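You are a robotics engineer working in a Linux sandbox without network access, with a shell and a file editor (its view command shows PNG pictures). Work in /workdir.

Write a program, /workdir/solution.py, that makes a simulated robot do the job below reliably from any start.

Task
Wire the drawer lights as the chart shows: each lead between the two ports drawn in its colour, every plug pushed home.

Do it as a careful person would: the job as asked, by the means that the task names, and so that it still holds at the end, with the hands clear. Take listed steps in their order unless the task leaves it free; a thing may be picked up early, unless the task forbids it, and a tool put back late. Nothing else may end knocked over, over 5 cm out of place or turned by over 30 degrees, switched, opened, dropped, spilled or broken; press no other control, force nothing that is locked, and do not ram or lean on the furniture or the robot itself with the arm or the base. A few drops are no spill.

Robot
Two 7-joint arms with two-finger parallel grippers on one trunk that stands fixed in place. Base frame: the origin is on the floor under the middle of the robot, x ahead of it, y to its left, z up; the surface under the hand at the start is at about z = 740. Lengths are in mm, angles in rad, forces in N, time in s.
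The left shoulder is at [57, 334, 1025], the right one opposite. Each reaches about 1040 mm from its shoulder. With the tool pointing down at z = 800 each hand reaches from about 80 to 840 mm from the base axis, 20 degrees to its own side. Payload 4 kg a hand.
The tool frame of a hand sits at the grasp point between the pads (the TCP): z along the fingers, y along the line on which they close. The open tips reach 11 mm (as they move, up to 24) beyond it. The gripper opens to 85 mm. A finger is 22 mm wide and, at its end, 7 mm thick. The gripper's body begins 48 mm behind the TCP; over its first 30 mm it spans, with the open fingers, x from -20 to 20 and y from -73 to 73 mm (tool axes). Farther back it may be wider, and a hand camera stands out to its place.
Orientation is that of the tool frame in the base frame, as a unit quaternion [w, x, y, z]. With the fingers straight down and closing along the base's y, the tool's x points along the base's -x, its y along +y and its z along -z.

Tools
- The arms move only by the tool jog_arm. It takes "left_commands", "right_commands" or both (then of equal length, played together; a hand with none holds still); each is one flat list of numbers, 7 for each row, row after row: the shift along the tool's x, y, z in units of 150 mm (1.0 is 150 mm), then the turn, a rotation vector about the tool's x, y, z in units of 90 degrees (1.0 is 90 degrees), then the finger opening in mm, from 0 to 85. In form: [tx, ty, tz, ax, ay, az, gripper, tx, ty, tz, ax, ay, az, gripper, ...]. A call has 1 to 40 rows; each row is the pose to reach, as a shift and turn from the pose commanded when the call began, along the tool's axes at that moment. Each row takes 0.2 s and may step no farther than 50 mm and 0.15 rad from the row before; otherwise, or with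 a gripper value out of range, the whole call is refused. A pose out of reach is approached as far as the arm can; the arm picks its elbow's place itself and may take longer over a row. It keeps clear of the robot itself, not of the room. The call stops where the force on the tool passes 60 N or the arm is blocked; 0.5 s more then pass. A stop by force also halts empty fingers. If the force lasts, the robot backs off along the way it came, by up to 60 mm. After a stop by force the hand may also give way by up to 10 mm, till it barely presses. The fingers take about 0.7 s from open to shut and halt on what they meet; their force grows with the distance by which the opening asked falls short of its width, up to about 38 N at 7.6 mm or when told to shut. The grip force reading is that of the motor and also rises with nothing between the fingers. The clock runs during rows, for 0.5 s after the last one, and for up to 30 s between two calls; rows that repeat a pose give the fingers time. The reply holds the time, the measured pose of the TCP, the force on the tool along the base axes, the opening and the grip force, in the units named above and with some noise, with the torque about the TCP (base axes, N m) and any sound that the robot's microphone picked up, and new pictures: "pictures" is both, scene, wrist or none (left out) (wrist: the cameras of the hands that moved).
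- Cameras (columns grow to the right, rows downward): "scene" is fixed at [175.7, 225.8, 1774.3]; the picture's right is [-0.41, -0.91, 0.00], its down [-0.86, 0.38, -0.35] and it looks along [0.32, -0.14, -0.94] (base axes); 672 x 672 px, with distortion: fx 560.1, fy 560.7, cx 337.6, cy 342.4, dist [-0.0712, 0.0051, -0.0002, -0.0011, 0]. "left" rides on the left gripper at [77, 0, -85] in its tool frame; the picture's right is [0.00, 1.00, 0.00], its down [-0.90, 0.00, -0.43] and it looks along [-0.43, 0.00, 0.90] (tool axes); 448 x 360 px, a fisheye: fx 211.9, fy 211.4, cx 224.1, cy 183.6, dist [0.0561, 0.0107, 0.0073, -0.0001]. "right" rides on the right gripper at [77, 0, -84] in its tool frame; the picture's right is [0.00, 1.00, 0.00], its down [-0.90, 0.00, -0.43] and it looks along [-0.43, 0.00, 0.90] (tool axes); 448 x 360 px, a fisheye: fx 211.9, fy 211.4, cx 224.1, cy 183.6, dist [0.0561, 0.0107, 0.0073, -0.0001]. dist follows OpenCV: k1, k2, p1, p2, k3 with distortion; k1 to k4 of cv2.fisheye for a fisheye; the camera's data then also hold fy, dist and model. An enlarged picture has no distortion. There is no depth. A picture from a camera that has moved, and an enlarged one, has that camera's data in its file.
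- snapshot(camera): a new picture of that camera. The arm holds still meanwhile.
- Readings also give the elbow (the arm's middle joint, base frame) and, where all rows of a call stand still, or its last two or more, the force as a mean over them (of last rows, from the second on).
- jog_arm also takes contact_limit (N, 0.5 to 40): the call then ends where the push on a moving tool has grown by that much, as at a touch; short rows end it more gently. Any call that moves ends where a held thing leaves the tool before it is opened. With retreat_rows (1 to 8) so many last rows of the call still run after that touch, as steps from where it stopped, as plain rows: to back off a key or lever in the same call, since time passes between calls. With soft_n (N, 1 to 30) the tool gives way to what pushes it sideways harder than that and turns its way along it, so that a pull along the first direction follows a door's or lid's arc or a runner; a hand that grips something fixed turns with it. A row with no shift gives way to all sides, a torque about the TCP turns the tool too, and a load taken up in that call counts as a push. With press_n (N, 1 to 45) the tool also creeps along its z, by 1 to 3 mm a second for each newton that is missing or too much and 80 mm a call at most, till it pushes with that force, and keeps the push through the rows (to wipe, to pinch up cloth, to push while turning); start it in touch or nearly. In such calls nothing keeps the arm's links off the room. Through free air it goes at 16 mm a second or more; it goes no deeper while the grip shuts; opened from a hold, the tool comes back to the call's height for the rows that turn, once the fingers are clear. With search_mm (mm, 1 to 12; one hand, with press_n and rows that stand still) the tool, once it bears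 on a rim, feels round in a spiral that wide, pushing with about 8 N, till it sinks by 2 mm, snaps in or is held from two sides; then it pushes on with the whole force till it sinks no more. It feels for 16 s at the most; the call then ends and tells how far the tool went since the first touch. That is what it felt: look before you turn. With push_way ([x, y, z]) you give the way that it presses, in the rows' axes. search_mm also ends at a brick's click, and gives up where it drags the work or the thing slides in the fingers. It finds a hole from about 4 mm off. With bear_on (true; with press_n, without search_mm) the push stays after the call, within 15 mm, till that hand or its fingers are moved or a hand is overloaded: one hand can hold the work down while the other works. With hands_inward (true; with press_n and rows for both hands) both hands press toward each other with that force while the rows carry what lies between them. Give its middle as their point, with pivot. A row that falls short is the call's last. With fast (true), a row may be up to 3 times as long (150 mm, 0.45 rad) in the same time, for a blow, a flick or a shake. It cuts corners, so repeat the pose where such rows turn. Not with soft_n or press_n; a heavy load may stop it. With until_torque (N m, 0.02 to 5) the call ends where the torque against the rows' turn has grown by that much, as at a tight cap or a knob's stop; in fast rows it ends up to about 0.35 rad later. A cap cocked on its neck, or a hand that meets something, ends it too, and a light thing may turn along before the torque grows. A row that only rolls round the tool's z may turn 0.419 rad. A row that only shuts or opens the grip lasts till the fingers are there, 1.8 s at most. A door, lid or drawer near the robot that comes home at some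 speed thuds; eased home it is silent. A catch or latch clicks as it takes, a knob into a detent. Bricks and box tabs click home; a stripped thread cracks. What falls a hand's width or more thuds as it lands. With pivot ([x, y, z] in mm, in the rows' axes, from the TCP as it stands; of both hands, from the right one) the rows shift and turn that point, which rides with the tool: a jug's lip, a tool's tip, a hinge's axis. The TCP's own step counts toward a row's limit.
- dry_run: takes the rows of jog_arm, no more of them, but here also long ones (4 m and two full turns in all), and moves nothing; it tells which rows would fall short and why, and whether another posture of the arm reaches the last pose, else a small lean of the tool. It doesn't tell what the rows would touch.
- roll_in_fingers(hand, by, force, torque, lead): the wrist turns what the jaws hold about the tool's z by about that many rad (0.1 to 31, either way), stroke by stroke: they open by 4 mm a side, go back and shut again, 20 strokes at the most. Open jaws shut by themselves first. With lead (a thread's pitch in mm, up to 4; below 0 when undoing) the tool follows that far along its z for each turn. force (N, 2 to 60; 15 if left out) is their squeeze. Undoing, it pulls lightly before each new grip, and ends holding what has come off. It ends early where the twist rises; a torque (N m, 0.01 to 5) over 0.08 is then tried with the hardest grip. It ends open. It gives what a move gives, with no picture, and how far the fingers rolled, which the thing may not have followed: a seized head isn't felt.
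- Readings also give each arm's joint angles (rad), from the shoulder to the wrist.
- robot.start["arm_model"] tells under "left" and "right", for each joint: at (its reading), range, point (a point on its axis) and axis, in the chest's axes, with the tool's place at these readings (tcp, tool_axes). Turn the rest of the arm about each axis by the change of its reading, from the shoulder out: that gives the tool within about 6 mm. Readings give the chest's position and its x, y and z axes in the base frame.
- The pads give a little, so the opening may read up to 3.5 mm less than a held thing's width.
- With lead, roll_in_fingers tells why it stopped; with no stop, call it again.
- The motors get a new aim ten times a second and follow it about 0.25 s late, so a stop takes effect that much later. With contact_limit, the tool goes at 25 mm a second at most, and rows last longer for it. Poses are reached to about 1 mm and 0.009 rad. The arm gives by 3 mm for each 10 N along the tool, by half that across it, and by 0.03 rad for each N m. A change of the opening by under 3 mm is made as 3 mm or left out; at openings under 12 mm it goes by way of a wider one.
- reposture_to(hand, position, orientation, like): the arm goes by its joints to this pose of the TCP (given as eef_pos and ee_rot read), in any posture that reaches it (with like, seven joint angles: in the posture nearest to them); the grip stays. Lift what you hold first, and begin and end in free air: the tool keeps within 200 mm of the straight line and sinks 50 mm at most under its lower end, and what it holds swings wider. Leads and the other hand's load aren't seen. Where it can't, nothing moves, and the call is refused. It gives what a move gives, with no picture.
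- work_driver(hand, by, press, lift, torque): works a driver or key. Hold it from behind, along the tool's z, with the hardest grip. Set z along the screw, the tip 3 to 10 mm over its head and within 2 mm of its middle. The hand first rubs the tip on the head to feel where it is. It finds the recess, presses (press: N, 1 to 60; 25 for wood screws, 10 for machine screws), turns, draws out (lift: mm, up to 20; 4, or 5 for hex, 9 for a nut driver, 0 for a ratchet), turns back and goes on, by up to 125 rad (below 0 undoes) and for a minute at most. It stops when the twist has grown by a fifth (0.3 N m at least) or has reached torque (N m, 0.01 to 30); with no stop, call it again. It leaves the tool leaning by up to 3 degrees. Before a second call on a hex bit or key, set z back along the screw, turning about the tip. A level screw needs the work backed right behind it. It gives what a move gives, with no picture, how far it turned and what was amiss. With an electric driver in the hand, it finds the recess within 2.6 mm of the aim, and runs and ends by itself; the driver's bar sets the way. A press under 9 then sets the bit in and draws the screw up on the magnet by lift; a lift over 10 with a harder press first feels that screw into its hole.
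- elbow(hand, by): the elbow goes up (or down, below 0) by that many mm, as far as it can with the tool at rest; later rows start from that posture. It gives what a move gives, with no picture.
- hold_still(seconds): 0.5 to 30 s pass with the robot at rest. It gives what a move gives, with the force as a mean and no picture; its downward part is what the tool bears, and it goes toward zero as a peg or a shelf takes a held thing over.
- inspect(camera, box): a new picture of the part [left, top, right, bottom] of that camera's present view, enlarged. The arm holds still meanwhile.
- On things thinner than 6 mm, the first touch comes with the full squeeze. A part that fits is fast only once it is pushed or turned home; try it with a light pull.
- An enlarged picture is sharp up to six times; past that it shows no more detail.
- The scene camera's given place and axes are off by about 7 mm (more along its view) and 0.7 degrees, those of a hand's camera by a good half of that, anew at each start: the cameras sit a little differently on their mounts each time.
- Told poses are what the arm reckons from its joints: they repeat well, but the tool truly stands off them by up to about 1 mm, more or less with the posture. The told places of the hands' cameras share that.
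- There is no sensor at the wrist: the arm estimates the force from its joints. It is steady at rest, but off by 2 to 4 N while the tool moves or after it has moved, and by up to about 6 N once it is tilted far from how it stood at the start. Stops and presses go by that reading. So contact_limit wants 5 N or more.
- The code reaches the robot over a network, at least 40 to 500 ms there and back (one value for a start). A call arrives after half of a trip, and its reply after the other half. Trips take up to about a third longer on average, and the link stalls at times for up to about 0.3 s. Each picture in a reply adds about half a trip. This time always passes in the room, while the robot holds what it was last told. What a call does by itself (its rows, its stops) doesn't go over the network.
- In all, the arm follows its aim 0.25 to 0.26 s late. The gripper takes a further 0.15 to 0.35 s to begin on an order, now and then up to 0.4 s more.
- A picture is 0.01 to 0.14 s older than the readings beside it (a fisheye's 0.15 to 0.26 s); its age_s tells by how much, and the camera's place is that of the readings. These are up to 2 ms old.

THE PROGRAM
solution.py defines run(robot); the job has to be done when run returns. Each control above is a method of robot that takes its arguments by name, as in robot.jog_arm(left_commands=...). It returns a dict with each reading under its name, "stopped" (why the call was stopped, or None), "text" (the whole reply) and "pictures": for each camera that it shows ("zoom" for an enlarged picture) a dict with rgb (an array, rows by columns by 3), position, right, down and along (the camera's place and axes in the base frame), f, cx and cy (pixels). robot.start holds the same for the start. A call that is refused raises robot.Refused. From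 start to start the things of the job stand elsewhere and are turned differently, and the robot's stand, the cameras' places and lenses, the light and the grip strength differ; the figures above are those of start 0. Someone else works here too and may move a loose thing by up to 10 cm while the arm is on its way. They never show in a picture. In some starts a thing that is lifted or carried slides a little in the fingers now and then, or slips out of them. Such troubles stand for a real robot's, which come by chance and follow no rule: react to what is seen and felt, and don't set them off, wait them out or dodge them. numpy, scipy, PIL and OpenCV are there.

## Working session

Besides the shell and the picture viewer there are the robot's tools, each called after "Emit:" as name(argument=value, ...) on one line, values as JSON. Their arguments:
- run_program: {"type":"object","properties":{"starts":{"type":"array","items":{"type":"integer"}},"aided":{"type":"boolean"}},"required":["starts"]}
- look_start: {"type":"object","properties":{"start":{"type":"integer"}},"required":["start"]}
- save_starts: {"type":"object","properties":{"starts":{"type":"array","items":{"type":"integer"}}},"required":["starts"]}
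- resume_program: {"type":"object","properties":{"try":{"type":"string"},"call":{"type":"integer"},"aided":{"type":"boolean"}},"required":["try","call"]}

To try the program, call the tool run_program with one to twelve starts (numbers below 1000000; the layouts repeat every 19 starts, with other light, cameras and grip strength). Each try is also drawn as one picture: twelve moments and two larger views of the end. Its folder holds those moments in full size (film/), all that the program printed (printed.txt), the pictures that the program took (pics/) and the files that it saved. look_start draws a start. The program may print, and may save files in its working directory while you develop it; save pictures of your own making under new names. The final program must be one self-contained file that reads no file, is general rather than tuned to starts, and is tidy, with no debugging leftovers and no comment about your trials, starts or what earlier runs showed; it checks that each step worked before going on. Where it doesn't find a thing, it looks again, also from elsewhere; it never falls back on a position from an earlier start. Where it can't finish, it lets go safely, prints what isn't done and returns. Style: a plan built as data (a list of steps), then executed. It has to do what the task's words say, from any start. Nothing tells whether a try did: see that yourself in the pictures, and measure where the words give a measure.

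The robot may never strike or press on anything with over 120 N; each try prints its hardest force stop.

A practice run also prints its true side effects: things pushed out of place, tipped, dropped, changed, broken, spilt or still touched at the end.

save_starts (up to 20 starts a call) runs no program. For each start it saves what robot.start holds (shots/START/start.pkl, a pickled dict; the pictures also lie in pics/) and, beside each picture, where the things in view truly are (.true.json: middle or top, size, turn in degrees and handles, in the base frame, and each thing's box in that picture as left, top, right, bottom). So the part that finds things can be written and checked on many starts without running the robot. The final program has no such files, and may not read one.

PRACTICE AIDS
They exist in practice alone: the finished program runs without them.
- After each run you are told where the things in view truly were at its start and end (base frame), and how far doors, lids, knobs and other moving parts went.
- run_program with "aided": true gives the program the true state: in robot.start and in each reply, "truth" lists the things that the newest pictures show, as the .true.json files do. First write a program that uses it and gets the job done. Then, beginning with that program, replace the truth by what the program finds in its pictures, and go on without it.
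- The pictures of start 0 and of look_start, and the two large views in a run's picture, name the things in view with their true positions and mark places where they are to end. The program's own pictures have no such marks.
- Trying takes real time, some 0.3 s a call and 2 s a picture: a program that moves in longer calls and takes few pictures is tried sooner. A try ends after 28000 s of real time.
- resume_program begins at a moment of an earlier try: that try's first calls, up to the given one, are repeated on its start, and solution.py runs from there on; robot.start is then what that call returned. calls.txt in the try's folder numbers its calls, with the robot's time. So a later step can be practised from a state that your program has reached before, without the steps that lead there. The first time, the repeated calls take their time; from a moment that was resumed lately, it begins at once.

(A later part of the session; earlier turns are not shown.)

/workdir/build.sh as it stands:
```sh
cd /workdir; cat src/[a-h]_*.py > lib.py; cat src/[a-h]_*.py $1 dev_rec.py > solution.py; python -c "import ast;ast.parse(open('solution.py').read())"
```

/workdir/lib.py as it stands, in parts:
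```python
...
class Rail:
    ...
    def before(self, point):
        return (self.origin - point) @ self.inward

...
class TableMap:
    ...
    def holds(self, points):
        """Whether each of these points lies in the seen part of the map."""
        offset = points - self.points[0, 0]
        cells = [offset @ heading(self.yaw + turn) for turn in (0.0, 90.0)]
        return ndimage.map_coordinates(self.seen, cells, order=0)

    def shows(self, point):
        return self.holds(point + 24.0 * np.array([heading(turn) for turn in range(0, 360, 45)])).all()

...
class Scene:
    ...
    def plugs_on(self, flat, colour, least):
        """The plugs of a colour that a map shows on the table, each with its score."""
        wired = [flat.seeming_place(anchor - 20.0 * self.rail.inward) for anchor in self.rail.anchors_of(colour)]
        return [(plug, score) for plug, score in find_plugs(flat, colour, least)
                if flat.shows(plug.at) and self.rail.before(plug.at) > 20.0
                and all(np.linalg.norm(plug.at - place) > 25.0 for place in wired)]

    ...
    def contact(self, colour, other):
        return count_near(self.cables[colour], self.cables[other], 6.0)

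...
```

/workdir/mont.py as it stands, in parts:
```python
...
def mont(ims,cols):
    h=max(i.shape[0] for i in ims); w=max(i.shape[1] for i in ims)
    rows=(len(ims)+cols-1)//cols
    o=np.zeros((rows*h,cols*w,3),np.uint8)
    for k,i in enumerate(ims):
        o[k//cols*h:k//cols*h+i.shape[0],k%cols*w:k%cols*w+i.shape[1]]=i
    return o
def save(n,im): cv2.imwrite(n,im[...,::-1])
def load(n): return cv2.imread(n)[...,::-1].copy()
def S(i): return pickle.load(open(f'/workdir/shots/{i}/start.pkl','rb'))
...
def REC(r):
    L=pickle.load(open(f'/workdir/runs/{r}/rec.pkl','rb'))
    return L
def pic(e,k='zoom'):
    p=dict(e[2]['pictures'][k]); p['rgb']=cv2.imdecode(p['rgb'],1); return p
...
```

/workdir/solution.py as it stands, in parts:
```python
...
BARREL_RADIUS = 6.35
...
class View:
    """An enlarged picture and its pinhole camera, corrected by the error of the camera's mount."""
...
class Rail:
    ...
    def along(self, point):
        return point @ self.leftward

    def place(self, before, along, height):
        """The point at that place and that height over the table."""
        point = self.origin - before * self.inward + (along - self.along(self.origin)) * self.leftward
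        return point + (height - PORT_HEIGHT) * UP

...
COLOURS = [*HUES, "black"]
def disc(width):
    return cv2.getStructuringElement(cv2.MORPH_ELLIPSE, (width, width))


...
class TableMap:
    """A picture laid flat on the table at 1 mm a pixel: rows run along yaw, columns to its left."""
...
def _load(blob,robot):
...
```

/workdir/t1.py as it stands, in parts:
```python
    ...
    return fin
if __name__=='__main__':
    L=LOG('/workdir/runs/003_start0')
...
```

```bash
cd /workdir && sh build.sh && cat > t17.py <<'EOF'
import builtins,sys,glob,os,zlib,base64
from mont import *
import solution as M
from solution import *
class R0:
    Refused=Exception
    def hold_still(s,**k): return {}
def state(run,c,S={}):
    if run not in S: S.clear(); S[run]=pickle.load(open(f'runs/{run}/states.pkl','rb'))
    while c not in S[run]: c+=1
    return M._load(base64.b64encode(S[run][c]),R0())
def flats(run,a=0,b=99999):
    L=REC(run)
    for i,(n,k,r) in enumerate(L):
        if a<=i<=b and n=='inspect' and abs(k['box'][2]-k['box'][0]-220)<1 and k['box'][1]<1:
            sc=state(run,i-1); rail=sc.rail
            if not rail.ports: continue
            arm=getattr(sc,k['camera']); view=View(pic(L[i]),arm.mount)
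            yield i,sc,TableMap(view,rail,rail.place(175.0,rail.along(arm.aim.at),BARREL_RADIUS),rail.yaw,190,200)
def tops(flat,a,b):
    masks={c:(flat.shares[c]>0.5).astype(np.uint8) for c in (a,b)}
    meet=cv2.dilate(masks[a],disc(9))&cv2.dilate(masks[b],disc(9))
    spots,n=ndimage.label(cv2.dilate(meet,disc(13)))
    out=[]
    for s in range(1,n+1):
        p=[ndimage.label(masks[c]*(spots==s),np.ones((3,3)))[1] for c in (a,b)]
        out.append(tuple(p))
    return out
if __name__=='__main__':
    for run in sorted(glob.glob('runs/034_*')+glob.glob('runs/022_*')+glob.glob('runs/02[3-9]_*'),key=lambda r:int(r.split('start')[1])%19):
        run=run[5:]
        if not os.path.exists(f'runs/{run}/states.pkl'): continue
        try:
            for n,(i,sc,flat) in zip(range(4),flats(run,60,140)):
                for a,b in itertools.combinations(COLOURS,2):
                    t=tops(flat,a,b)
                    if t: print(int(run.split('start')[1])%19,run,i,a,b,t)
        except Exception as e: print(run,'ERR',repr(e)[:80])
EOF
python t17.py 2>&1 | cut -c1-150
```

```text
0 022_start19 97 red orange [(14, 1), (1, 1)]
0 022_start19 97 red blue [(14, 1), (3, 1), (1, 1)]
0 022_start19 97 red purple [(14, 17), (3, 10), (1, 4)]
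0 022_start19 97 red black [(2, 2), (1, 2), (1, 4), (1, 6)]
0 022_start19 97 orange blue [(1, 1)]
0 022_start19 97 orange purple [(1, 21)]
0 022_start19 97 blue purple [(1, 21), (1, 10)]
0 022_start19 97 blue black [(1, 15), (1, 6)]
0 022_start19 97 purple black [(10, 5), (3, 2)]
0 022_start19 100 red orange [(6, 1), (6, 1)]
0 022_start19 100 red blue [(6, 1), (3, 1), (6, 1)]
0 022_start19 100 red purple [(6, 9), (3, 4), (6, 5)]
0 022_start19 100 red black [(2, 2), (2, 3), (1, 1), (1, 1)]
0 022_start19 100 orange blue [(1, 1)]
0 022_start19 100 orange purple [(1, 9), (1, 5)]
0 022_start19 100 orange black [(1, 1), (1, 3)]
0 022_start19 100 yellow black [(1, 5)]
0 022_start19 100 blue purple [(1, 9), (1, 4), (1, 5)]
0 022_start19 100 blue black [(2, 9), (1, 7)]
0 022_start19 100 purple black [(2, 2), (2, 3), (1, 5), (1, 3)]
0 022_start19 103 orange yellow [(1, 1)]
0 022_start19 103 orange black [(1, 1)]
0 022_start19 103 yellow black [(1, 3), (1, 1)]
0 022_start19 103 green black [(1, 2)]
0 022_start19 107 green black [(1, 6), (1, 4)]
1 022_start20 100 red blue [(1, 2)]
1 022_start20 100 red purple [(1, 4)]
1 022_start20 100 red black [(1, 11), (1, 2)]
1 022_start20 100 blue purple [(2, 4)]
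1 022_start20 100 blue black [(2, 3), (1, 9), (1, 7)]
1 022_start20 100 purple black [(4, 1)]
1 022_start20 103 red orange [(2, 5), (3, 5), (2, 4)]
1 022_start20 103 red yellow [(2, 1), (3, 1), (2, 1)]
1 022_start20 103 red blue [(1, 1)]
1 022_start20 103 red purple [(2, 1), (3, 1), (2, 1)]
1 022_start20 103 red black [(1, 1), (1, 2)]
1 022_start20 103 orange yellow [(11, 1), (5, 1)]
1 022_start20 103 orange purple [(11, 1), (5, 1)]
1 022_start20 103 orange black [(1, 1), (1, 4), (1, 3)]
1 022_start20 103 yellow purple [(1, 1)]
1 022_start20 103 blue black [(1, 1), (1, 2), (1, 9), (1, 1)]
1 022_start20 103 purple black [(1, 3), (1, 3), (1, 4)]
1 022_start20 106 red orange [(8, 10), (5, 4)]
1 022_start20 106 red yellow [(8, 1), (5, 1)]
1 022_start20 106 red purple [(8, 1), (5, 1)]
1 022_start20 106 red black [(2, 1)]
1 022_start20 106 orange yellow [(10, 1), (4, 1)]
1 022_start20 106 orange purple [(10, 1), (4, 1)]
1 022_start20 106 orange black [(1, 1)]
1 022_start20 106 yellow purple [(1, 1)]
1 022_start20 106 yellow black [(1, 2), (1, 1)]
1 022_start20 106 green black [(1, 4), (1, 1), (1, 5), (1, 5)]
1 022_start20 106 purple black [(1, 1), (1, 4), (1, 1), (1, 2)]
1 022_start20 110 green black [(1, 2), (1, 1), (1, 4), (1, 1)]
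2 034_start116 97 red black [(1, 6), (1, 6)]
2 034_start116 97 blue black [(2, 1), (1, 4), (1, 5)]
2 034_start116 100 red orange [(1, 1)]
2 034_start116 100 orange black [(1, 3), (1, 4)]
2 034_start116 100 blue black [(1, 2), (1, 5), (1, 2)]
2 034_start116 100 purple black [(1, 3), (1, 5)]
2 034_start116 104 yellow black [(1, 2), (1, 4), (1, 1)]
2 034_start116 104 green black [(1, 3)]
2 034_start116 107 green black [(2, 3), (1, 3)]
2 022_start21 97 red black [(1, 6), (1, 7)]
2 022_start21 97 blue black [(2, 1), (1, 5), (1, 4)]
2 022_start21 100 orange black [(1, 1), (1, 1), (1, 1), (1, 1)]
2 022_start21 100 blue black [(1, 1), (1, 1), (1, 2), (1, 4)]
2 022_start21 100 purple black [(1, 4), (1, 3)]
2 022_start21 104 orange black [(1, 1)]
2 022_start21 104 yellow black [(1, 4), (1, 4)]
2 022_start21 104 green black [(1, 4)]
2 022_start21 104 purple black [(1, 2), (1, 1)]
2 022_start21 107 green black [(2, 6), (1, 4)]
3 022_start22 94 red blue [(1, 1)]
3 022_start22 94 red purple [(1, 3)]
3 022_start22 94 red black [(1, 2), (1, 5), (1, 3)]
3 022_start22 94 orange black [(1, 1)]
3 022_start22 94 blue purple [(1, 3)]
3 022_start22 94 blue black [(2, 5), (1, 1), (1, 1)]
3 022_start22 94 purple black [(3, 1)]
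3 022_start22 97 red orange [(2, 1), (3, 1), (2, 3)]
3 022_start22 97 red blue [(2, 1)]
3 022_start22 97 red purple [(2, 2), (2, 2), (3, 1), (2, 1)]
3 022_start22 97 red black [(2, 1), (1, 2), (1, 1), (1, 1)]
3 022_start22 97 orange purple [(1, 2), (2, 1)]
3 022_start22 97 orange black [(1, 2), (1, 1), (2, 6)]
3 022_start22 97 blue purple [(1, 2)]
3 022_start22 97 blue black [(1, 2), (1, 1)]
3 022_start22 97 purple black [(3, 2), (1, 1), (1, 1), (1, 4), (1, 1), (1, 2)]
3 022_start22 101 yellow black [(1, 3), (1, 2), (1, 4), (1, 7)]
3 022_start22 101 green black [(1, 5), (1, 2)]
3 022_start22 101 purple black [(1, 1), (1, 1)]
3 022_start22 104 yellow black [(1, 2)]
3 022_start22 104 green black [(1, 1), (1, 1)]
4 022_start23 94 red blue [(1, 2)]
4 022_start23 94 red purple [(1, 2), (1, 5)]
4 022_start23 94 red black [(1, 1), (1, 1), (1, 1)]
4 022_start23 94 orange black [(1, 1)]
4 022_start23 94 blue purple [(2, 2), (1, 5)]
4 022_start23 94 blue black [(2, 1), (1, 1), (1, 1), (1, 3)]
4 022_start23 94 purple black [(2, 1), (1, 1)]
4 022_start23 97 red blue [(1, 2), (1, 1)]
4 022_start23 97 red purple [(1, 7)]
4 022_start23 97 red black [(3, 1), (1, 1), (1, 3)]
4 022_start23 97 blue purple [(2, 5), (1, 2)]
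4 022_start23 97 blue black [(1, 3), (1, 2), (1, 1)]
4 022_start23 97 purple black [(1, 1), (1, 3), (1, 5), (1, 3)]
4 022_start23 101 red orange [(5, 6), (3, 5)]
4 022_start23 101 red yellow [(5, 1), (3, 1)]
4 022_start23 101 red purple [(5, 1), (3, 2)]
4 022_start23 101 orange yellow [(6, 1), (6, 1)]
4 022_start23 101 orange purple [(6, 1), (6, 2)]
4 022_start23 101 yellow purple [(1, 2)]
4 022_start23 101 yellow black [(1, 4), (1, 1)]
4 022_start23 101 green black [(1, 9), (1, 5), (1, 1)]
4 022_start23 101 purple black [(1, 4), (1, 4)]
4 022_start23 104 green black [(1, 2), (1, 1), (1, 1)]
5 034_start119 97 red black [(1, 5), (1, 7)]
5 034_start119 97 orange blue [(1, 1)]
5 034_start119 97 blue black [(1, 7), (1, 4)]
5 034_start119 100 red black [(1, 4), (1, 1)]
5 034_start119 100 orange blue [(1, 1)]
5 034_start119 100 yellow purple [(1, 1)]
5 034_start119 100 yellow black [(1, 1), (1, 1)]
5 034_start119 100 blue black [(1, 2), (1, 2)]
5 034_start119 100 purple black [(1, 1), (1, 1), (1, 3), (1, 1)]
5 034_start119 104 red orange [(1, 1), (6, 6)]
5 034_start119 104 red yellow [(1, 1), (6, 1)]
5 034_start119 104 red purple [(1, 2), (6, 1)]
5 034_start119 104 red black [(1, 1), (1, 1)]
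5 034_start119 104 orange yellow [(1, 1), (6, 1)]
5 034_start119 104 orange purple [(1, 2), (6, 1)]
5 034_start119 104 orange black [(1, 1), (1, 1)]
5 034_start119 104 yellow green [(1, 1)]
5 034_start119 104 yellow purple [(1, 2), (1, 1), (1, 1)]
5 034_start119 104 yellow black [(1, 2), (2, 2), (1, 1), (1, 2), (1, 2), (1, 1), (1, 1), (1, 1)]
5 034_start119 104 green black [(1, 3), (1, 7)]
5 034_start119 104 purple black [(1, 1), (1, 1), (1, 1), (1, 1), (1, 1), (1, 1), (1, 7), (1, 5)]
5 034_start119 107 yellow green [(1, 1)]
5 034_start119 107 yellow black [(2, 2), (1, 1)]
5 034_start119 107 green black [(1, 5), (1, 3)]
5 022_start24 97 red black [(1, 3), (1, 2)]
5 022_start24 97 orange blue [(1, 1)]
5 022_start24 97 blue black [(1, 5), (1, 4)]
5 022_start24 100 red black [(1, 1), (1, 2)]
5 022_start24 100 orange yellow [(1, 1)]
5 022_start24 100 orange blue [(1, 1)]
5 022_start24 100 orange purple [(1, 1)]
5 022_start24 100 orange black [(1, 1)]
5 022_start24 100 yellow purple [(1, 1)]
5 022_start24 100 yellow black [(1, 1)]
5 022_start24 100 blue black [(1, 3), (1, 2)]
5 022_start24 100 purple black [(1, 1), (1, 4), (1, 1)]
5 022_start24 104 red orange [(2, 2), (4, 5)]
5 022_start24 104 red yellow [(2, 1), (4, 1)]
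5 022_start24 104 red purple [(2, 2), (4, 1)]
5 022_start24 104 orange yellow [(1, 1), (2, 1), (5, 1)]
5 022_start24 104 orange purple [(2, 2), (5, 1)]
5 022_start24 104 orange black [(1, 1), (1, 1), (1, 2)]
5 022_start24 104 yellow green [(1, 1)]
5 022_start24 104 yellow purple [(1, 2), (1, 1), (1, 1)]
5 022_start24 104 yellow black [(1, 2), (2, 2), (1, 1), (1, 2), (1, 1), (1, 1), (1, 1), (1, 1)]
5 022_start24 104 green black [(1, 5), (1, 8)]
5 022_start24 104 purple black [(1, 1), (1, 1), (1, 1), (1, 1), (1, 1), (1, 1), (1, 3), (1, 8)]
5 022_start24 107 yellow green [(1, 1)]
5 022_start24 107 yellow black [(2, 2)]
5 022_start24 107 green black [(1, 6), (1, 5)]
7 034_start121 100 red blue [(1, 2), (2, 1)]
7 034_start121 100 red purple [(1, 5), (1, 3), (2, 2)]
7 034_start121 100 red black [(1, 1), (1, 2), (3, 2), (1, 2), (1, 3)]
7 034_start121 100 blue purple [(1, 5), (2, 3), (1, 2)]
7 034_start121 100 blue black [(2, 2), (1, 2), (1, 3), (2, 4), (1, 1)]
7 034_start121 100 purple black [(1, 1), (2, 2)]
7 034_start121 103 red orange [(1, 1)]
7 034_start121 103 red blue [(1, 2), (2, 1)]
7 034_start121 103 red purple [(1, 16), (2, 2), (1, 1)]
7 034_start121 103 red black [(1, 1), (1, 1), (2, 4)]
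7 034_start121 103 orange purple [(1, 1)]
7 034_start121 103 orange black [(1, 1), (1, 2), (1, 1), (1, 1)]
7 034_start121 103 blue purple [(2, 16), (1, 2)]
7 034_start121 103 blue black [(1, 6), (1, 1), (2, 1), (1, 2)]
7 034_start121 103 purple black [(1, 1), (2, 4), (1, 3), (1, 2)]
7 034_start121 106 red orange [(3, 2)]
7 034_start121 106 red purple [(3, 1)]
7 034_start121 106 red black [(2, 1), (1, 1)]
7 034_start121 106 orange purple [(2, 1)]
7 034_start121 106 orange black [(1, 1), (1, 1), (1, 2)]
7 034_start121 106 yellow black [(1, 1), (1, 1)]
7 034_start121 106 purple black [(1, 1), (1, 1)]
7 034_start121 110 yellow black [(1, 1)]
7 034_start121 110 green black [(1, 3), (1, 3)]
8 022_start27 97 red black [(1, 6), (1, 4)]
8 022_start27 97 blue black [(1, 3), (1, 3)]
8 022_start27 100 red orange [(2, 2), (2, 1), (3, 1), (5, 1), (3, 1)]
8 022_start27 100 red blue [(2, 1), (2, 2), (3, 2), (3, 2)]
8 022_start27 100 red purple [(2, 2), (2, 3), (3, 3), (2, 1), (3, 2), (3, 2)]
8 022_start27 100 red black [(2, 1), (3, 1), (3, 1), (1, 3)]
8 022_start27 100 orange blue [(2, 1), (1, 2), (1, 2), (1, 2)]
8 022_start27 100 orange purple [(2, 2), (1, 3), (1, 3), (1, 1), (1, 3), (1, 2)]
8 022_start27 100 orange black [(1, 2), (1, 1), (1, 1), (2, 4), (1, 9)]
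8 022_start27 100 yellow black [(1, 2), (1, 1)]
8 022_start27 100 blue purple [(1, 2), (2, 3), (2, 3), (2, 3)]
8 022_start27 100 blue black [(1, 3), (1, 1), (1, 2), (1, 2), (1, 1), (1, 1)]
8 022_start27 100 purple black [(1, 1), (2, 1), (1, 1), (1, 5)]
8 022_start27 104 red orange [(1, 1)]
8 022_start27 104 red purple [(1, 1)]
8 022_start27 104 red black [(1, 1)]
8 022_start27 104 orange purple [(1, 1)]
8 022_start27 104 orange black [(1, 2)]
8 022_start27 104 yellow black [(1, 4), (1, 1)]
8 022_start27 104 green black [(1, 1)]
8 022_start27 104 purple black [(1, 1), (1, 2)]
8 022_start27 107 green black [(1, 4), (1, 5)]
9 034_start123 97 red black [(1, 3), (1, 6)]
9 034_start123 97 blue black [(1, 5), (1, 7), (1, 5)]
9 034_start123 100 red orange [(1, 2), (2, 1), (2, 1)]
9 034_start123 100 red blue [(1, 1), (2, 1)]
9 034_start123 100 red purple [(1, 1), (2, 1), (2, 1)]
9 034_start123 100 red black [(1, 1), (1, 1)]
9 034_start123 100 orange blue [(2, 1), (1, 2)]
9 034_start123 100 orange purple [(2, 1), (1, 2), (1, 1)]
9 034_start123 100 orange black [(2, 3), (1, 1), (2, 8)]
9 034_start123 100 yellow black [(1, 1)]
9 034_start123 100 blue purple [(1, 1), (2, 2)]
9 034_start123 100 blue black [(1, 3), (1, 3), (1, 2)]
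9 034_start123 100 purple black [(1, 1), (1, 4), (1, 4)]
9 034_start123 104 yellow black [(1, 4), (1, 1)]
9 034_start123 104 green black [(1, 2), (1, 1), (1, 3)]
9 034_start123 104 purple black [(1, 2), (1, 1)]
9 034_start123 107 yellow black [(1, 1)]
9 034_start123 107 green black [(1, 2), (1, 1), (1, 3), (1, 1)]
10 034_start124 97 red black [(1, 4), (1, 1)]
10 034_start124 97 blue black [(1, 1), (1, 5)]
10 034_start124 100 red black [(1, 2)]
10 034_start124 100 orange black [(1, 4), (1, 2)]
10 034_start124 100 yellow black [(2, 1), (1, 1)]
10 034_start124 100 blue black [(1, 5), (1, 1)]
10 034_start124 100 purple black [(1, 6), (1, 3)]
10 034_start124 103 yellow black [(1, 2)]
10 034_start124 103 purple black [(1, 1), (1, 1), (1, 3)]
10 034_start124 107 green black [(1, 5), (1, 5)]
10 022_start29 100 red black [(1, 5), (1, 3)]
10 022_start29 100 blue black [(1, 4), (1, 1)]
10 022_start29 103 red black [(1, 2)]
10 022_start29 103 orange black [(1, 5), (1, 2)]
10 022_start29 103 yellow black [(1, 1), (1, 1)]
10 022_start29 103 blue black [(1, 1), (1, 2)]
10 022_start29 103 purple black [(1, 6), (2, 5)]
10 022_start29 106 yellow black [(1, 3)]
10 022_start29 106 purple black [(1, 1), (1, 1), (1, 1), (1, 1)]
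10 022_start29 110 green black [(1, 4), (1, 5)]
11 034_start125 97 red black [(1, 1), (1, 4)]
11 034_start125 97 blue black [(1, 4), (1, 5)]
11 034_start125 100 red orange [(2, 2), (2, 1)]
11 034_start125 100 red purple [(2, 1), (2, 2)]
11 034_start125 100 red black [(2, 1), (1, 1)]
11 034_start125 100 orange purple [(2, 1), (1, 2)]
11 034_start125 100 orange black [(1, 4), (1, 3), (1, 3), (1, 1), (1, 1)]
11 034_start125 100 yellow black [(1, 2)]
11 034_start125 100 blue black [(1, 1), (1, 3), (1, 1)]
11 034_start125 100 purple black [(1, 4), (1, 3), (3, 12)]
11 034_start125 104 red orange [(1, 1), (2, 1)]
11 034_start125 104 red purple [(1, 1), (2, 2)]
11 034_start125 104 orange purple [(1, 1), (1, 2)]
11 034_start125 104 orange black [(1, 1), (1, 1)]
11 034_start125 104 yellow black [(1, 2), (1, 6)]
11 034_start125 104 green black [(1, 2), (1, 2)]
11 034_start125 104 purple black [(1, 1), (2, 3), (2, 1)]
11 034_start125 107 green black [(3, 15), (2, 4), (1, 3)]
11 034_start144 97 red orange [(1, 1)]
11 034_start144 97 red black [(1, 4), (1, 3)]
11 034_start144 97 orange black [(1, 2)]
11 034_start144 97 blue black [(1, 4), (1, 6)]
11 034_start144 100 red orange [(2, 2), (2, 1)]
11 034_start144 100 red purple [(2, 1), (2, 2)]
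11 034_start144 100 red black [(2, 1), (1, 1)]
11 034_start144 100 orange purple [(2, 1), (1, 2)]
11 034_start144 100 orange black [(1, 2), (1, 4), (1, 8), (1, 3)]
11 034_start144 100 yellow black [(1, 3)]
11 034_start144 100 blue black [(1, 1), (1, 6), (1, 1)]
11 034_start144 100 purple black [(1, 2), (1, 3), (3, 11)]
11 034_start144 104 red orange [(1, 1), (2, 1)]
11 034_start144 104 red purple [(1, 1), (2, 2)]
11 034_start144 104 orange purple [(1, 1), (1, 2)]
11 034_start144 104 orange black [(1, 1)]
11 034_start144 104 yellow black [(1, 2), (1, 2)]
11 034_start144 104 green black [(1, 2), (1, 4)]
11 034_start144 104 purple black [(1, 1), (2, 2), (1, 1)]
11 034_start144 107 green black [(2, 5), (2, 3), (1, 1), (1, 3)]
11 022_start30 97 red black [(1, 2), (1, 4)]
11 022_start30 97 blue black [(1, 4), (1, 1)]
11 022_start30 100 red orange [(2, 2), (2, 1)]
11 022_start30 100 red purple [(2, 1), (2, 2)]
11 022_start30 100 orange purple [(2, 1), (1, 2)]
11 022_start30 100 orange black [(1, 1), (1, 2), (1, 1), (1, 4)]
11 022_start30 100 yellow black [(1, 2)]
11 022_start30 100 blue black [(1, 2), (1, 1)]
11 022_start30 100 purple black [(1, 1), (1, 1), (2, 8), (2, 1)]
11 022_start30 104 red orange [(2, 1)]
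11 022_start30 104 red purple [(2, 2)]
11 022_start30 104 orange purple [(1, 1), (1, 2)]
11 022_start30 104 yellow black [(1, 1)]
11 022_start30 104 green black [(1, 2), (1, 2)]
11 022_start30 104 purple black [(2, 1), (1, 1)]
11 022_start30 107 green black [(2, 10), (2, 2), (1, 4), (1, 7)]
11 024_start30 83 green black [(1, 2), (1, 5), (1, 1), (1, 1)]
11 024_start30 86 orange yellow [(1, 1)]
11 024_start30 86 green black [(2, 4), (1, 1), (1, 2)]
11 024_start30 99 yellow black [(1, 1)]
11 024_start30 99 green black [(5, 10), (1, 4)]
11 024_start30 102 green black [(3, 7), (1, 2)]
12 022_start31 97 red black [(1, 6), (1, 4)]
12 022_start31 100 red orange [(1, 1)]
12 022_start31 100 red blue [(1, 1)]
12 022_start31 100 red purple [(1, 1)]
12 022_start31 100 red black [(1, 4), (1, 5)]
12 022_start31 100 orange blue [(1, 2), (1, 1)]
12 022_start31 100 orange purple [(1, 1)]
12 022_start31 100 orange black [(1, 1), (1, 3)]
12 022_start31 100 blue purple [(1, 1)]
12 022_start31 100 blue black [(1, 1), (1, 5), (1, 1)]
12 022_start31 100 purple black [(1, 3), (1, 1)]
12 022_start31 104 orange yellow [(2, 1), (3, 1)]
12 022_start31 104 orange purple [(2, 2), (3, 2)]
12 022_start31 104 orange black [(3, 2)]
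12 022_start31 104 yellow purple [(1, 2), (1, 2)]
12 022_start31 104 yellow black [(1, 12), (1, 1), (1, 3)]
12 022_start31 104 green black [(1, 2)]
12 022_start31 104 purple black [(1, 1), (2, 3), (1, 1), (1, 2), (1, 2)]
12 022_start31 107 yellow black [(1, 1), (1, 2)]
12 022_start31 107 green black [(1, 3), (1, 2)]
13 034_start127 94 red black [(1, 1), (1, 2), (1, 1)]
13 034_start127 94 orange black [(1, 1)]
13 034_start127 94 blue black [(1, 5), (1, 2)]
13 034_start127 97 red orange [(3, 1), (1, 1)]
13 034_start127 97 red purple [(3, 1)]
13 034_start127 97 orange purple [(1, 1)]
13 034_start127 97 orange black [(1, 4), (1, 3)]
13 034_start127 97 yellow black [(1, 1)]
13 034_start127 97 blue black [(1, 2), (1, 2), (1, 1)]
13 034_start127 97 purple black [(1, 3), (1, 3)]
13 034_start127 101 red orange [(3, 1)]
13 034_start127 101 red purple [(3, 1)]
13 034_start127 101 orange purple [(1, 1)]
13 034_start127 101 yellow black [(1, 2)]
13 034_start127 101 green black [(1, 1), (1, 6)]
13 034_start127 101 purple black [(1, 4), (1, 2)]
13 034_start127 104 yellow black [(1, 1)]
13 034_start127 104 green black [(1, 6), (1, 3)]
13 022_start32 94 red black [(1, 5), (1, 2), (1, 2)]
13 022_start32 94 orange black [(1, 1), (1, 1)]
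13 022_start32 94 blue black [(1, 4), (1, 5)]
13 022_start32 97 red orange [(1, 1)]
13 022_start32 97 red purple [(1, 1)]
13 022_start32 97 orange purple [(1, 1)]
13 022_start32 97 orange black [(1, 5), (1, 6)]
13 022_start32 97 yellow black [(1, 1)]
13 022_start32 97 blue black [(1, 2), (1, 2)]
13 022_start32 97 purple black [(1, 6), (1, 5)]
13 022_start32 101 red orange [(3, 1)]
13 022_start32 101 red purple [(3, 1)]
13 022_start32 101 orange purple [(1, 1)]
13 022_start32 101 yellow black [(1, 1), (1, 1), (1, 1)]
13 022_start32 101 green black [(1, 7)]
13 022_start32 101 purple black [(1, 4), (1, 1)]
13 022_start32 104 yellow black [(1, 1)]
13 022_start32 104 green black [(1, 6), (1, 2)]
14 022_start33 97 red black [(1, 5), (1, 1)]
14 022_start33 97 blue black [(1, 1), (1, 4), (1, 3)]
14 022_start33 100 red orange [(3, 1), (2, 1)]
14 022_start33 100 red blue [(3, 1)]
14 022_start33 100 red purple [(3, 1)]
14 022_start33 100 red black [(2, 1)]
14 022_start33 100 orange blue [(1, 1)]
14 022_start33 100 orange purple [(1, 1)]
14 022_start33 100 orange black [(1, 3)]
14 022_start33 100 blue purple [(1, 1)]
14 022_start33 100 blue black [(1, 3), (1, 1)]
14 022_start33 100 purple black [(1, 2), (1, 6), (1, 8)]
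14 022_start33 104 red orange [(2, 4)]
14 022_start33 104 red yellow [(2, 1)]
14 022_start33 104 red purple [(2, 1)]
14 022_start33 104 orange yellow [(5, 1)]
14 022_start33 104 orange purple [(5, 2)]
14 022_start33 104 orange black [(1, 1), (1, 1), (1, 2)]
14 022_start33 104 yellow purple [(2, 2)]
14 022_start33 104 yellow black [(1, 1), (2, 1), (1, 7), (1, 1), (1, 1)]
14 022_start33 104 purple black [(2, 1), (1, 1), (1, 3)]
14 022_start33 107 yellow black [(1, 1)]
14 022_start33 107 green black [(1, 2), (1, 3)]
15 034_start129 97 red black [(1, 6), (1, 1), (1, 2)]
15 034_start129 97 blue black [(1, 7), (1, 3)]
15 034_start129 100 red orange [(2, 1), (2, 2), (3, 2)]
15 034_start129 100 red purple [(2, 1), (2, 1), (3, 1)]
15 034_start129 100 red black [(2, 2), (1, 1), (3, 1)]
15 034_start129 100 orange purple [(1, 1), (2, 1), (2, 1)]
15 034_start129 100 orange black [(2, 4), (1, 1), (1, 6), (1, 6)]
15 034_start129 100 yellow black [(1, 2)]
15 034_start129 100 blue black [(1, 1), (1, 1)]
15 034_start129 100 purple black [(1, 3), (1, 4), (1, 7), (1, 1), (1, 3)]
15 034_start129 104 red orange [(1, 1), (3, 2), (2, 2)]
15 034_start129 104 red purple [(1, 1), (3, 1), (2, 1)]
15 034_start129 104 orange purple [(1, 1), (2, 1), (2, 1)]
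15 034_start129 104 orange black [(1, 1), (1, 1)]
15 034_start129 104 yellow black [(1, 1), (1, 1), (1, 1), (1, 2)]
15 034_start129 104 green black [(1, 2)]
15 034_start129 104 purple black [(2, 2), (1, 5), (1, 1)]
15 034_start129 107 yellow black [(1, 3)]
15 034_start129 107 green black [(1, 7), (1, 2)]
16 034_start130 97 red orange [(1, 1), (2, 1)]
16 034_start130 97 red blue [(1, 2), (2, 1)]
16 034_start130 97 red black [(1, 2), (1, 6), (1, 1), (2, 1)]
16 034_start130 97 orange blue [(1, 3)]
16 034_start130 97 orange black [(1, 2), (1, 2), (1, 2)]
16 034_start130 97 blue black [(2, 1), (1, 1), (1, 1), (1, 4), (1, 3)]
16 034_start130 100 red orange [(1, 1), (6, 2)]
16 034_start130 100 red blue [(1, 2)]
16 034_start130 100 red purple [(1, 1), (6, 2)]
16 034_start130 100 red black [(1, 1), (2, 1)]
16 034_start130 100 orange blue [(1, 3)]
16 034_start130 100 orange purple [(2, 3), (2, 2)]
16 034_start130 100 orange black [(1, 1), (1, 1), (1, 1), (1, 2), (2, 3)]
16 034_start130 100 yellow black [(1, 9)]
16 034_start130 100 blue purple [(4, 3)]
16 034_start130 100 blue black [(2, 1), (1, 1), (1, 1)]
16 034_start130 100 purple black [(1, 1), (1, 8), (1, 2), (1, 1)]
16 034_start130 103 yellow black [(1, 1), (1, 1)]
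16 034_start130 103 green black [(2, 4), (1, 2)]
16 034_start130 103 purple black [(1, 1), (1, 2), (1, 3)]
16 034_start130 107 green black [(1, 3), (1, 2)]
17 034_start131 94 red black [(1, 4), (1, 3)]
17 034_start131 94 blue black [(1, 1), (1, 6)]
17 034_start131 97 red black [(1, 1)]
17 034_start131 97 orange yellow [(3, 1), (2, 1)]
17 034_start131 97 orange purple [(3, 2), (2, 1)]
17 034_start131 97 orange black [(3, 2), (1, 7), (1, 2), (1, 1)]
17 034_start131 97 yellow purple [(1, 2), (1, 1)]
17 034_start131 97 yellow black [(1, 2), (1, 2), (1, 1)]
17 034_start131 97 blue black [(1, 4), (1, 2), (1, 1)]
17 034_start131 97 purple black [(2, 4), (1, 1)]
17 034_start131 101 red orange [(1, 2), (2, 6)]
17 034_start131 101 red yellow [(1, 1), (2, 1)]
17 034_start131 101 red purple [(1, 2), (2, 2)]
17 034_start131 101 red black [(1, 1), (1, 1)]
17 034_start131 101 orange yellow [(2, 1), (8, 1), (4, 1)]
17 034_start131 101 orange purple [(2, 2), (8, 2), (4, 1)]
17 034_start131 101 orange black [(4, 2), (1, 2), (3, 1)]
17 034_start131 101 yellow purple [(1, 2), (1, 2), (1, 1)]
17 034_start131 101 yellow black [(1, 3), (1, 1), (1, 2), (1, 1), (1, 2), (1, 1), (1, 1), (1, 1)]
17 034_start131 101 purple black [(1, 1), (1, 1), (1, 7), (1, 1)]
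17 034_start131 104 yellow black [(1, 1)]
17 034_start131 104 green black [(1, 3), (1, 4)]
18 034_start132 97 red orange [(2, 1)]
18 034_start132 97 red black [(1, 5), (1, 6)]
18 034_start132 97 blue black [(1, 4), (1, 3)]
18 034_start132 100 red orange [(1, 2)]
18 034_start132 100 red yellow [(1, 1), (1, 2)]
18 034_start132 100 red purple [(1, 2), (1, 1)]
18 034_start132 100 red black [(1, 1)]
18 034_start132 100 orange yellow [(2, 1)]
18 034_start132 100 orange purple [(2, 2)]
18 034_start132 100 orange black [(1, 2), (1, 1)]
18 034_start132 100 yellow purple [(1, 2), (2, 1)]
18 034_start132 100 yellow black [(1, 3), (2, 4)]
18 034_start132 100 blue black [(1, 7), (1, 1)]
18 034_start132 100 purple black [(1, 1), (1, 2), (1, 8), (1, 7)]
18 034_start132 103 red orange [(2, 3)]
18 034_start132 103 red yellow [(2, 1)]
18 034_start132 103 red purple [(2, 2)]
18 034_start132 103 red black [(1, 2)]
18 034_start132 103 orange yellow [(3, 1), (3, 2)]
18 034_start132 103 orange purple [(3, 2), (3, 1)]
18 034_start132 103 orange black [(3, 1), (3, 2)]
18 034_start132 103 yellow purple [(1, 2), (2, 1)]
18 034_start132 103 yellow black [(1, 2), (2, 4), (1, 1), (1, 1)]
18 034_start132 103 purple black [(1, 2), (1, 8), (1, 1)]
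18 034_start132 107 yellow black [(1, 1)]
18 034_start132 107 green black [(1, 4), (1, 4)]
```

```bash
cd /workdir && cat > t18.py <<'EOF'
from t17 import *
def cover(flat,c,least):
    n,lab,st,_=cv2.connectedComponentsWithStats((flat.shares[c]>0.5).astype(np.uint8))
    return (st[:,4]>=least)[lab]&(lab>0)
COL=dict(red=(255,0,0),orange=(255,140,0),yellow=(255,255,0),green=(0,200,0),blue=(0,80,255),purple=(190,0,255),black=(0,0,0))
ims=[]
for run,a in (('034_start125',107),('034_start144',107),('022_start30',107),('034_start125',240),('034_start125',297),('034_start125',325),('022_start19',97),('034_start119',104),('022_start22',101),('034_start121',100),('034_start131',101),('022_start27',100)):
    i,sc,flat=next(flats(run,a,a+9))
    im=np.full(flat.seen.shape+(3,),220,np.uint8)
    for c in COLOURS:
        im[flat.shares[c]>0.5]=(0,255,255)
    for c in COLOURS:
        im[cover(flat,c,50)]=COL[c]
    ims.append(tag(im,f'{run} {i}'))
save('v/a.png',mont(ims,4))
EOF
python t18.py
```

```text
(no output)
```

View /workdir/v/a.png

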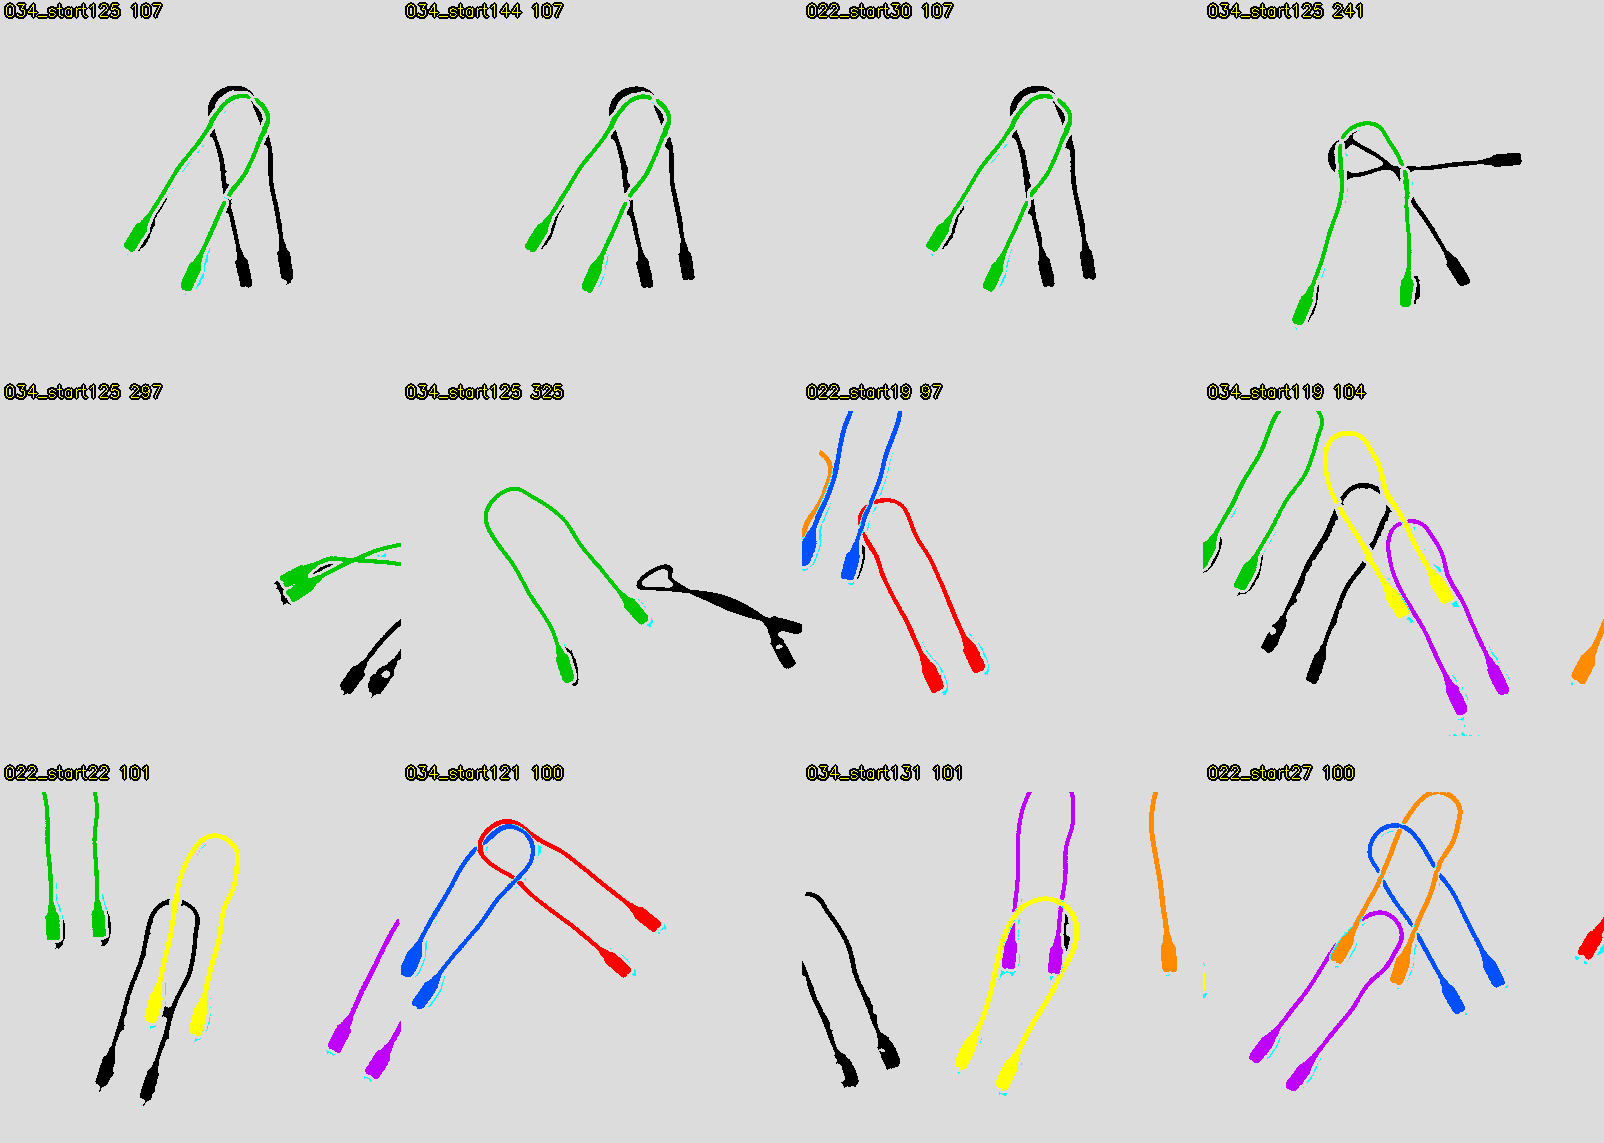

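```bash
cd /workdir && cat > t19.py <<'EOF'
from t17 import *
import re
def bend_of(self, colour):
    plugs = [p.at for p in self.loose if p.colour == colour]
    points = self.cables[colour]
    if len(plugs) != 2 or not len(points): return None
    spans = np.linalg.norm(points[:, None] - plugs, axis=2)
    shadows = KDTree([p.at for p in self.loose]).query(points)[0] < 30
    score = spans.min(axis=1) * (spans.max(axis=1) < 230) * ~shadows
    return points[score.argmax()], score.max()
def cover(flat,c,least):
    n,lab,st,_=cv2.connectedComponentsWithStats((flat.shares[c]>0.5).astype(np.uint8))
    return (st[:,4]>=least)[lab]&(lab>0)
for run in sorted(glob.glob('runs/034_*')+glob.glob('runs/022_*'),key=lambda r:int(r.split('start')[1])%19):
    run=run[5:]; S0=None
    for n,(i,sc,flat) in zip(range(4),flats(run,60,140)):
        if S0 is None: S0=sc; S0.loose=[]; S0.cables={c:np.zeros((0,3)) for c in COLOURS}
        S0.loose=[p for p in S0.loose if not flat.shows(p.at)]
        for c,known in S0.cables.items():
            S0.loose+=[p for p,_ in S0.plugs_on(flat,c,1.05)]
            S0.cables[c]=np.vstack([known[~flat.holds(known)],flat.points[::2,::2][cover(flat,c,50)[::2,::2]]])
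    B={c:bend_of(S0,c) for c in COLOURS}
    print(int(run.split('start')[1])%19,run,[None if b is None else int(b[1]) for b in B.values()],[(a,b,int(np.linalg.norm(B[a][0]-B[b][0])),S0.contact(a,b),int(S0.rail.before(B[a][0]))) for a,b in itertools.combinations(COLOURS,2) if B[a] and B[b] and np.linalg.norm(B[a][0]-B[b][0])<60])
EOF
python t19.py
```

```text
0 022_start19 [189, 184, 186, 186, 161, 185, 187] []
1 022_start20 [151, None, 186, 186, 185, 184, 188] []
2 034_start116 [188, 176, 188, 184, 183, 186, 77] []
2 022_start21 [188, 176, 187, 184, 182, 185, None] []
3 022_start22 [188, 182, 185, 135, 186, 183, 189] [('red', 'blue', 24, 12, 227)]
4 022_start23 [156, 187, 184, 138, 185, 163, 186] []
5 034_start119 [130, 187, 182, 178, 158, 186, 183] [('yellow', 'green', 27, 0, 310), ('purple', 'black', 41, 0, 222)]
5 022_start24 [129, 187, 182, 179, 159, 188, 184] [('yellow', 'green', 25, 0, 316), ('purple', 'black', 41, 0, 224)]
7 034_start121 [186, 185, 185, 186, 173, 185, 187] [('red', 'blue', 46, 91, 290)]
8 022_start27 [186, 183, 185, 187, 185, 186, None] []
9 034_start123 [148, 151, 184, 182, 184, 178, 185] [('orange', 'blue', 52, 46, 334)]
10 034_start124 [173, 187, 184, 187, 186, 184, 183] [('orange', 'blue', 47, 0, 229)]
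10 022_start29 [175, 187, 183, 187, 186, 184, 184] [('orange', 'blue', 47, 0, 228)]
11 034_start125 [186, None, 186, 185, 185, 184, 187] [('green', 'black', 37, 112, 262)]
11 034_start144 [187, 188, 187, 184, 185, 184, 187] [('orange', 'purple', 7, 42, 231), ('green', 'black', 27, 105, 265)]
11 022_start30 [187, 188, 186, 186, 184, 182, 187] [('orange', 'purple', 7, 50, 231), ('green', 'black', 35, 119, 263)]
12 022_start31 [175, 185, 183, 186, 161, 187, 193] [('yellow', 'purple', 38, 39, 255)]
13 034_start127 [187, 186, 186, 169, 185, 184, 153] []
13 022_start32 [187, 186, 186, 170, 183, 185, 154] []
14 022_start33 [187, 187, 181, 184, 187, 187, 186] [('orange', 'blue', 38, 28, 249)]
15 034_start129 [137, 187, 189, 185, 182, 185, 186] [('yellow', 'black', 38, 10, 230)]
16 034_start130 [127, 185, 185, 186, 186, 184, 187] [('orange', 'blue', 27, 53, 244), ('orange', 'purple', 56, 49, 244)]
17 034_start131 [188, 166, 182, 185, 187, 168, 188] []
18 034_start132 [186, 185, 187, 185, 185, 184, 188] []
```

```bash
cd /workdir && cat sub.py; grep -n 'def cable_places' -A14 src/e_plugs.py; grep -n 'def pinch_cable' -A20 src/f_hand.py; grep -n 'def move_lead' -A16 src/h_job.py | cut -c1-170
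```

```text
def sub(f,a,b):
    f='/workdir/src/'+f; s=open(f).read(); assert s.count(a)==1,(f,a,s.count(a)); open(f,'w').write(s.replace(a,b))
def between(f,a,b,new):
    f='/workdir/src/'+f; s=open(f).read(); i=s.index(a); j=s.index(b,i) if b else len(s); open(f,'w').write(s[:i]+new+s[j:])
52:    def cable_places(self, colour):
53-        """Places at which a cable of this colour runs alone and about straight, with its direction there."""
54-        share = cv2.GaussianBlur(self.shares[colour], (0, 0), 1.5)
55-        down, across = np.gradient(share)
56-        twice = ndimage.gaussian_filter((down + 1j * across) ** 2, 5.0)
57-        straight = np.abs(twice) > 0.85 * ndimage.gaussian_filter(down ** 2 + across ** 2, 5.0)
58-        middle = (share > 0.55) & (share > 0.9 * ndimage.maximum_filter(share, 3))
59-        thin = cv2.blur(self.shares[colour], (13, 13)) < 0.5
60-        spots = np.argwhere(straight & middle & thin & ndimage.binary_erosion(self.seen, iterations=16))
61-        return [Plug(colour, self.points[r, c], heading(self.yaw + 90.0 + np.angle(twice[r, c], deg=True) / 2.0))
62-                for r, c in spots[np.unique(spots // 8, axis=0, return_index=True)[1]]]
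63-
64-    def near(self, plug):
65-        """For each pixel, how far it lies ahead of the plug's middle and how far beside its axis."""
66-        offset = self.points - plug.at
107:def pinch_cable(grasp, hold, rail):
108-    """Take a cable where it runs over the table.  Seen along its length, its height does not matter."""
109-    arm = grasp.arm
110-    arm.travel(grasp_pose(hold, grasp, rail.table).shifted(70.0 * UP), grip=NARROW - 2.0)
111-    flat = TableMap(arm.look_at(hold.at, 45.0), rail, hold.at, hold.yaw, 20, 20)
112-    across = np.arange(-20.0, 21.0)
113-    covered = ndimage.uniform_filter1d(flat.shares[hold.colour][12:29].mean(axis=0), 3) - 0.01 * np.abs(across)
114-    if covered.max() < 0.25:
115-        raise Trouble(f"no {hold.colour} cable runs where it was seen")
116-    hold = hold._replace(at=hold.at + across[covered.argmax()] * heading(hold.yaw + 90.0))
117-    pose = grasp_pose(hold, grasp, rail.table, 0.8)
118-    arm.move(pose.shifted(50.0 * UP), pose.shifted(16.0 * UP), step=5.0, contact_limit=9.0)
119-    arm.feel_along([pose, pose], 9.0, step=3.0)
120-    print('  pinch', hold.at.round(), round(hold.yaw), across[covered.argmax()], (arm.pose.at - pose.at).round(1))  # dev
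121-    if arm.set_grip(0.0) < EMPTY:
122-        raise Trouble(f"the fingers missed the {hold.colour} cable")
123-    print('  opening', arm.reading('opening'))  # dev
124-
125-
126-def measure_held(arm, held, view):
127-    """The plug in the frame of the tool, as this picture shows it."""
258:def move_lead(scene, colour, wiring):
259-    """Take a lead and plug it in, if that is wanted and can be done; else put it aside.  Tells which it was."""
260-    if scene.snags[colour] >= PATIENCE:
261-        scene.snags[colour] = 0
262-        set_free(scene, colour)
263-    move = Planner(scene, colour).choose(wiring)
264-    rail, arm = scene.rail, move.grasp.arm
265-    print(' take', colour, 'cable' * move.by_cable, move.target.at.round(), arm.name, np.round(move.grasp[1:]), 'port', move.number, 'cost', round(move.cost), 'clock'
266-    scene.in_hand = colour
267-    scene.failures.append(move.target)
268-    held = (pinch_cable if move.by_cable else pick)(move.grasp, move.target, rail)
269-    carry(scene, arm, move.way)
270-    if move.number is None:
271-        put_down(scene, arm)
272-        return False
273-    scene.expect(colour, [] if rail.anchors_of(colour) else [move.way[-2].at - HANG * rail.inward])
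274-    port = rail.ports[move.number].place_for(arm)
```

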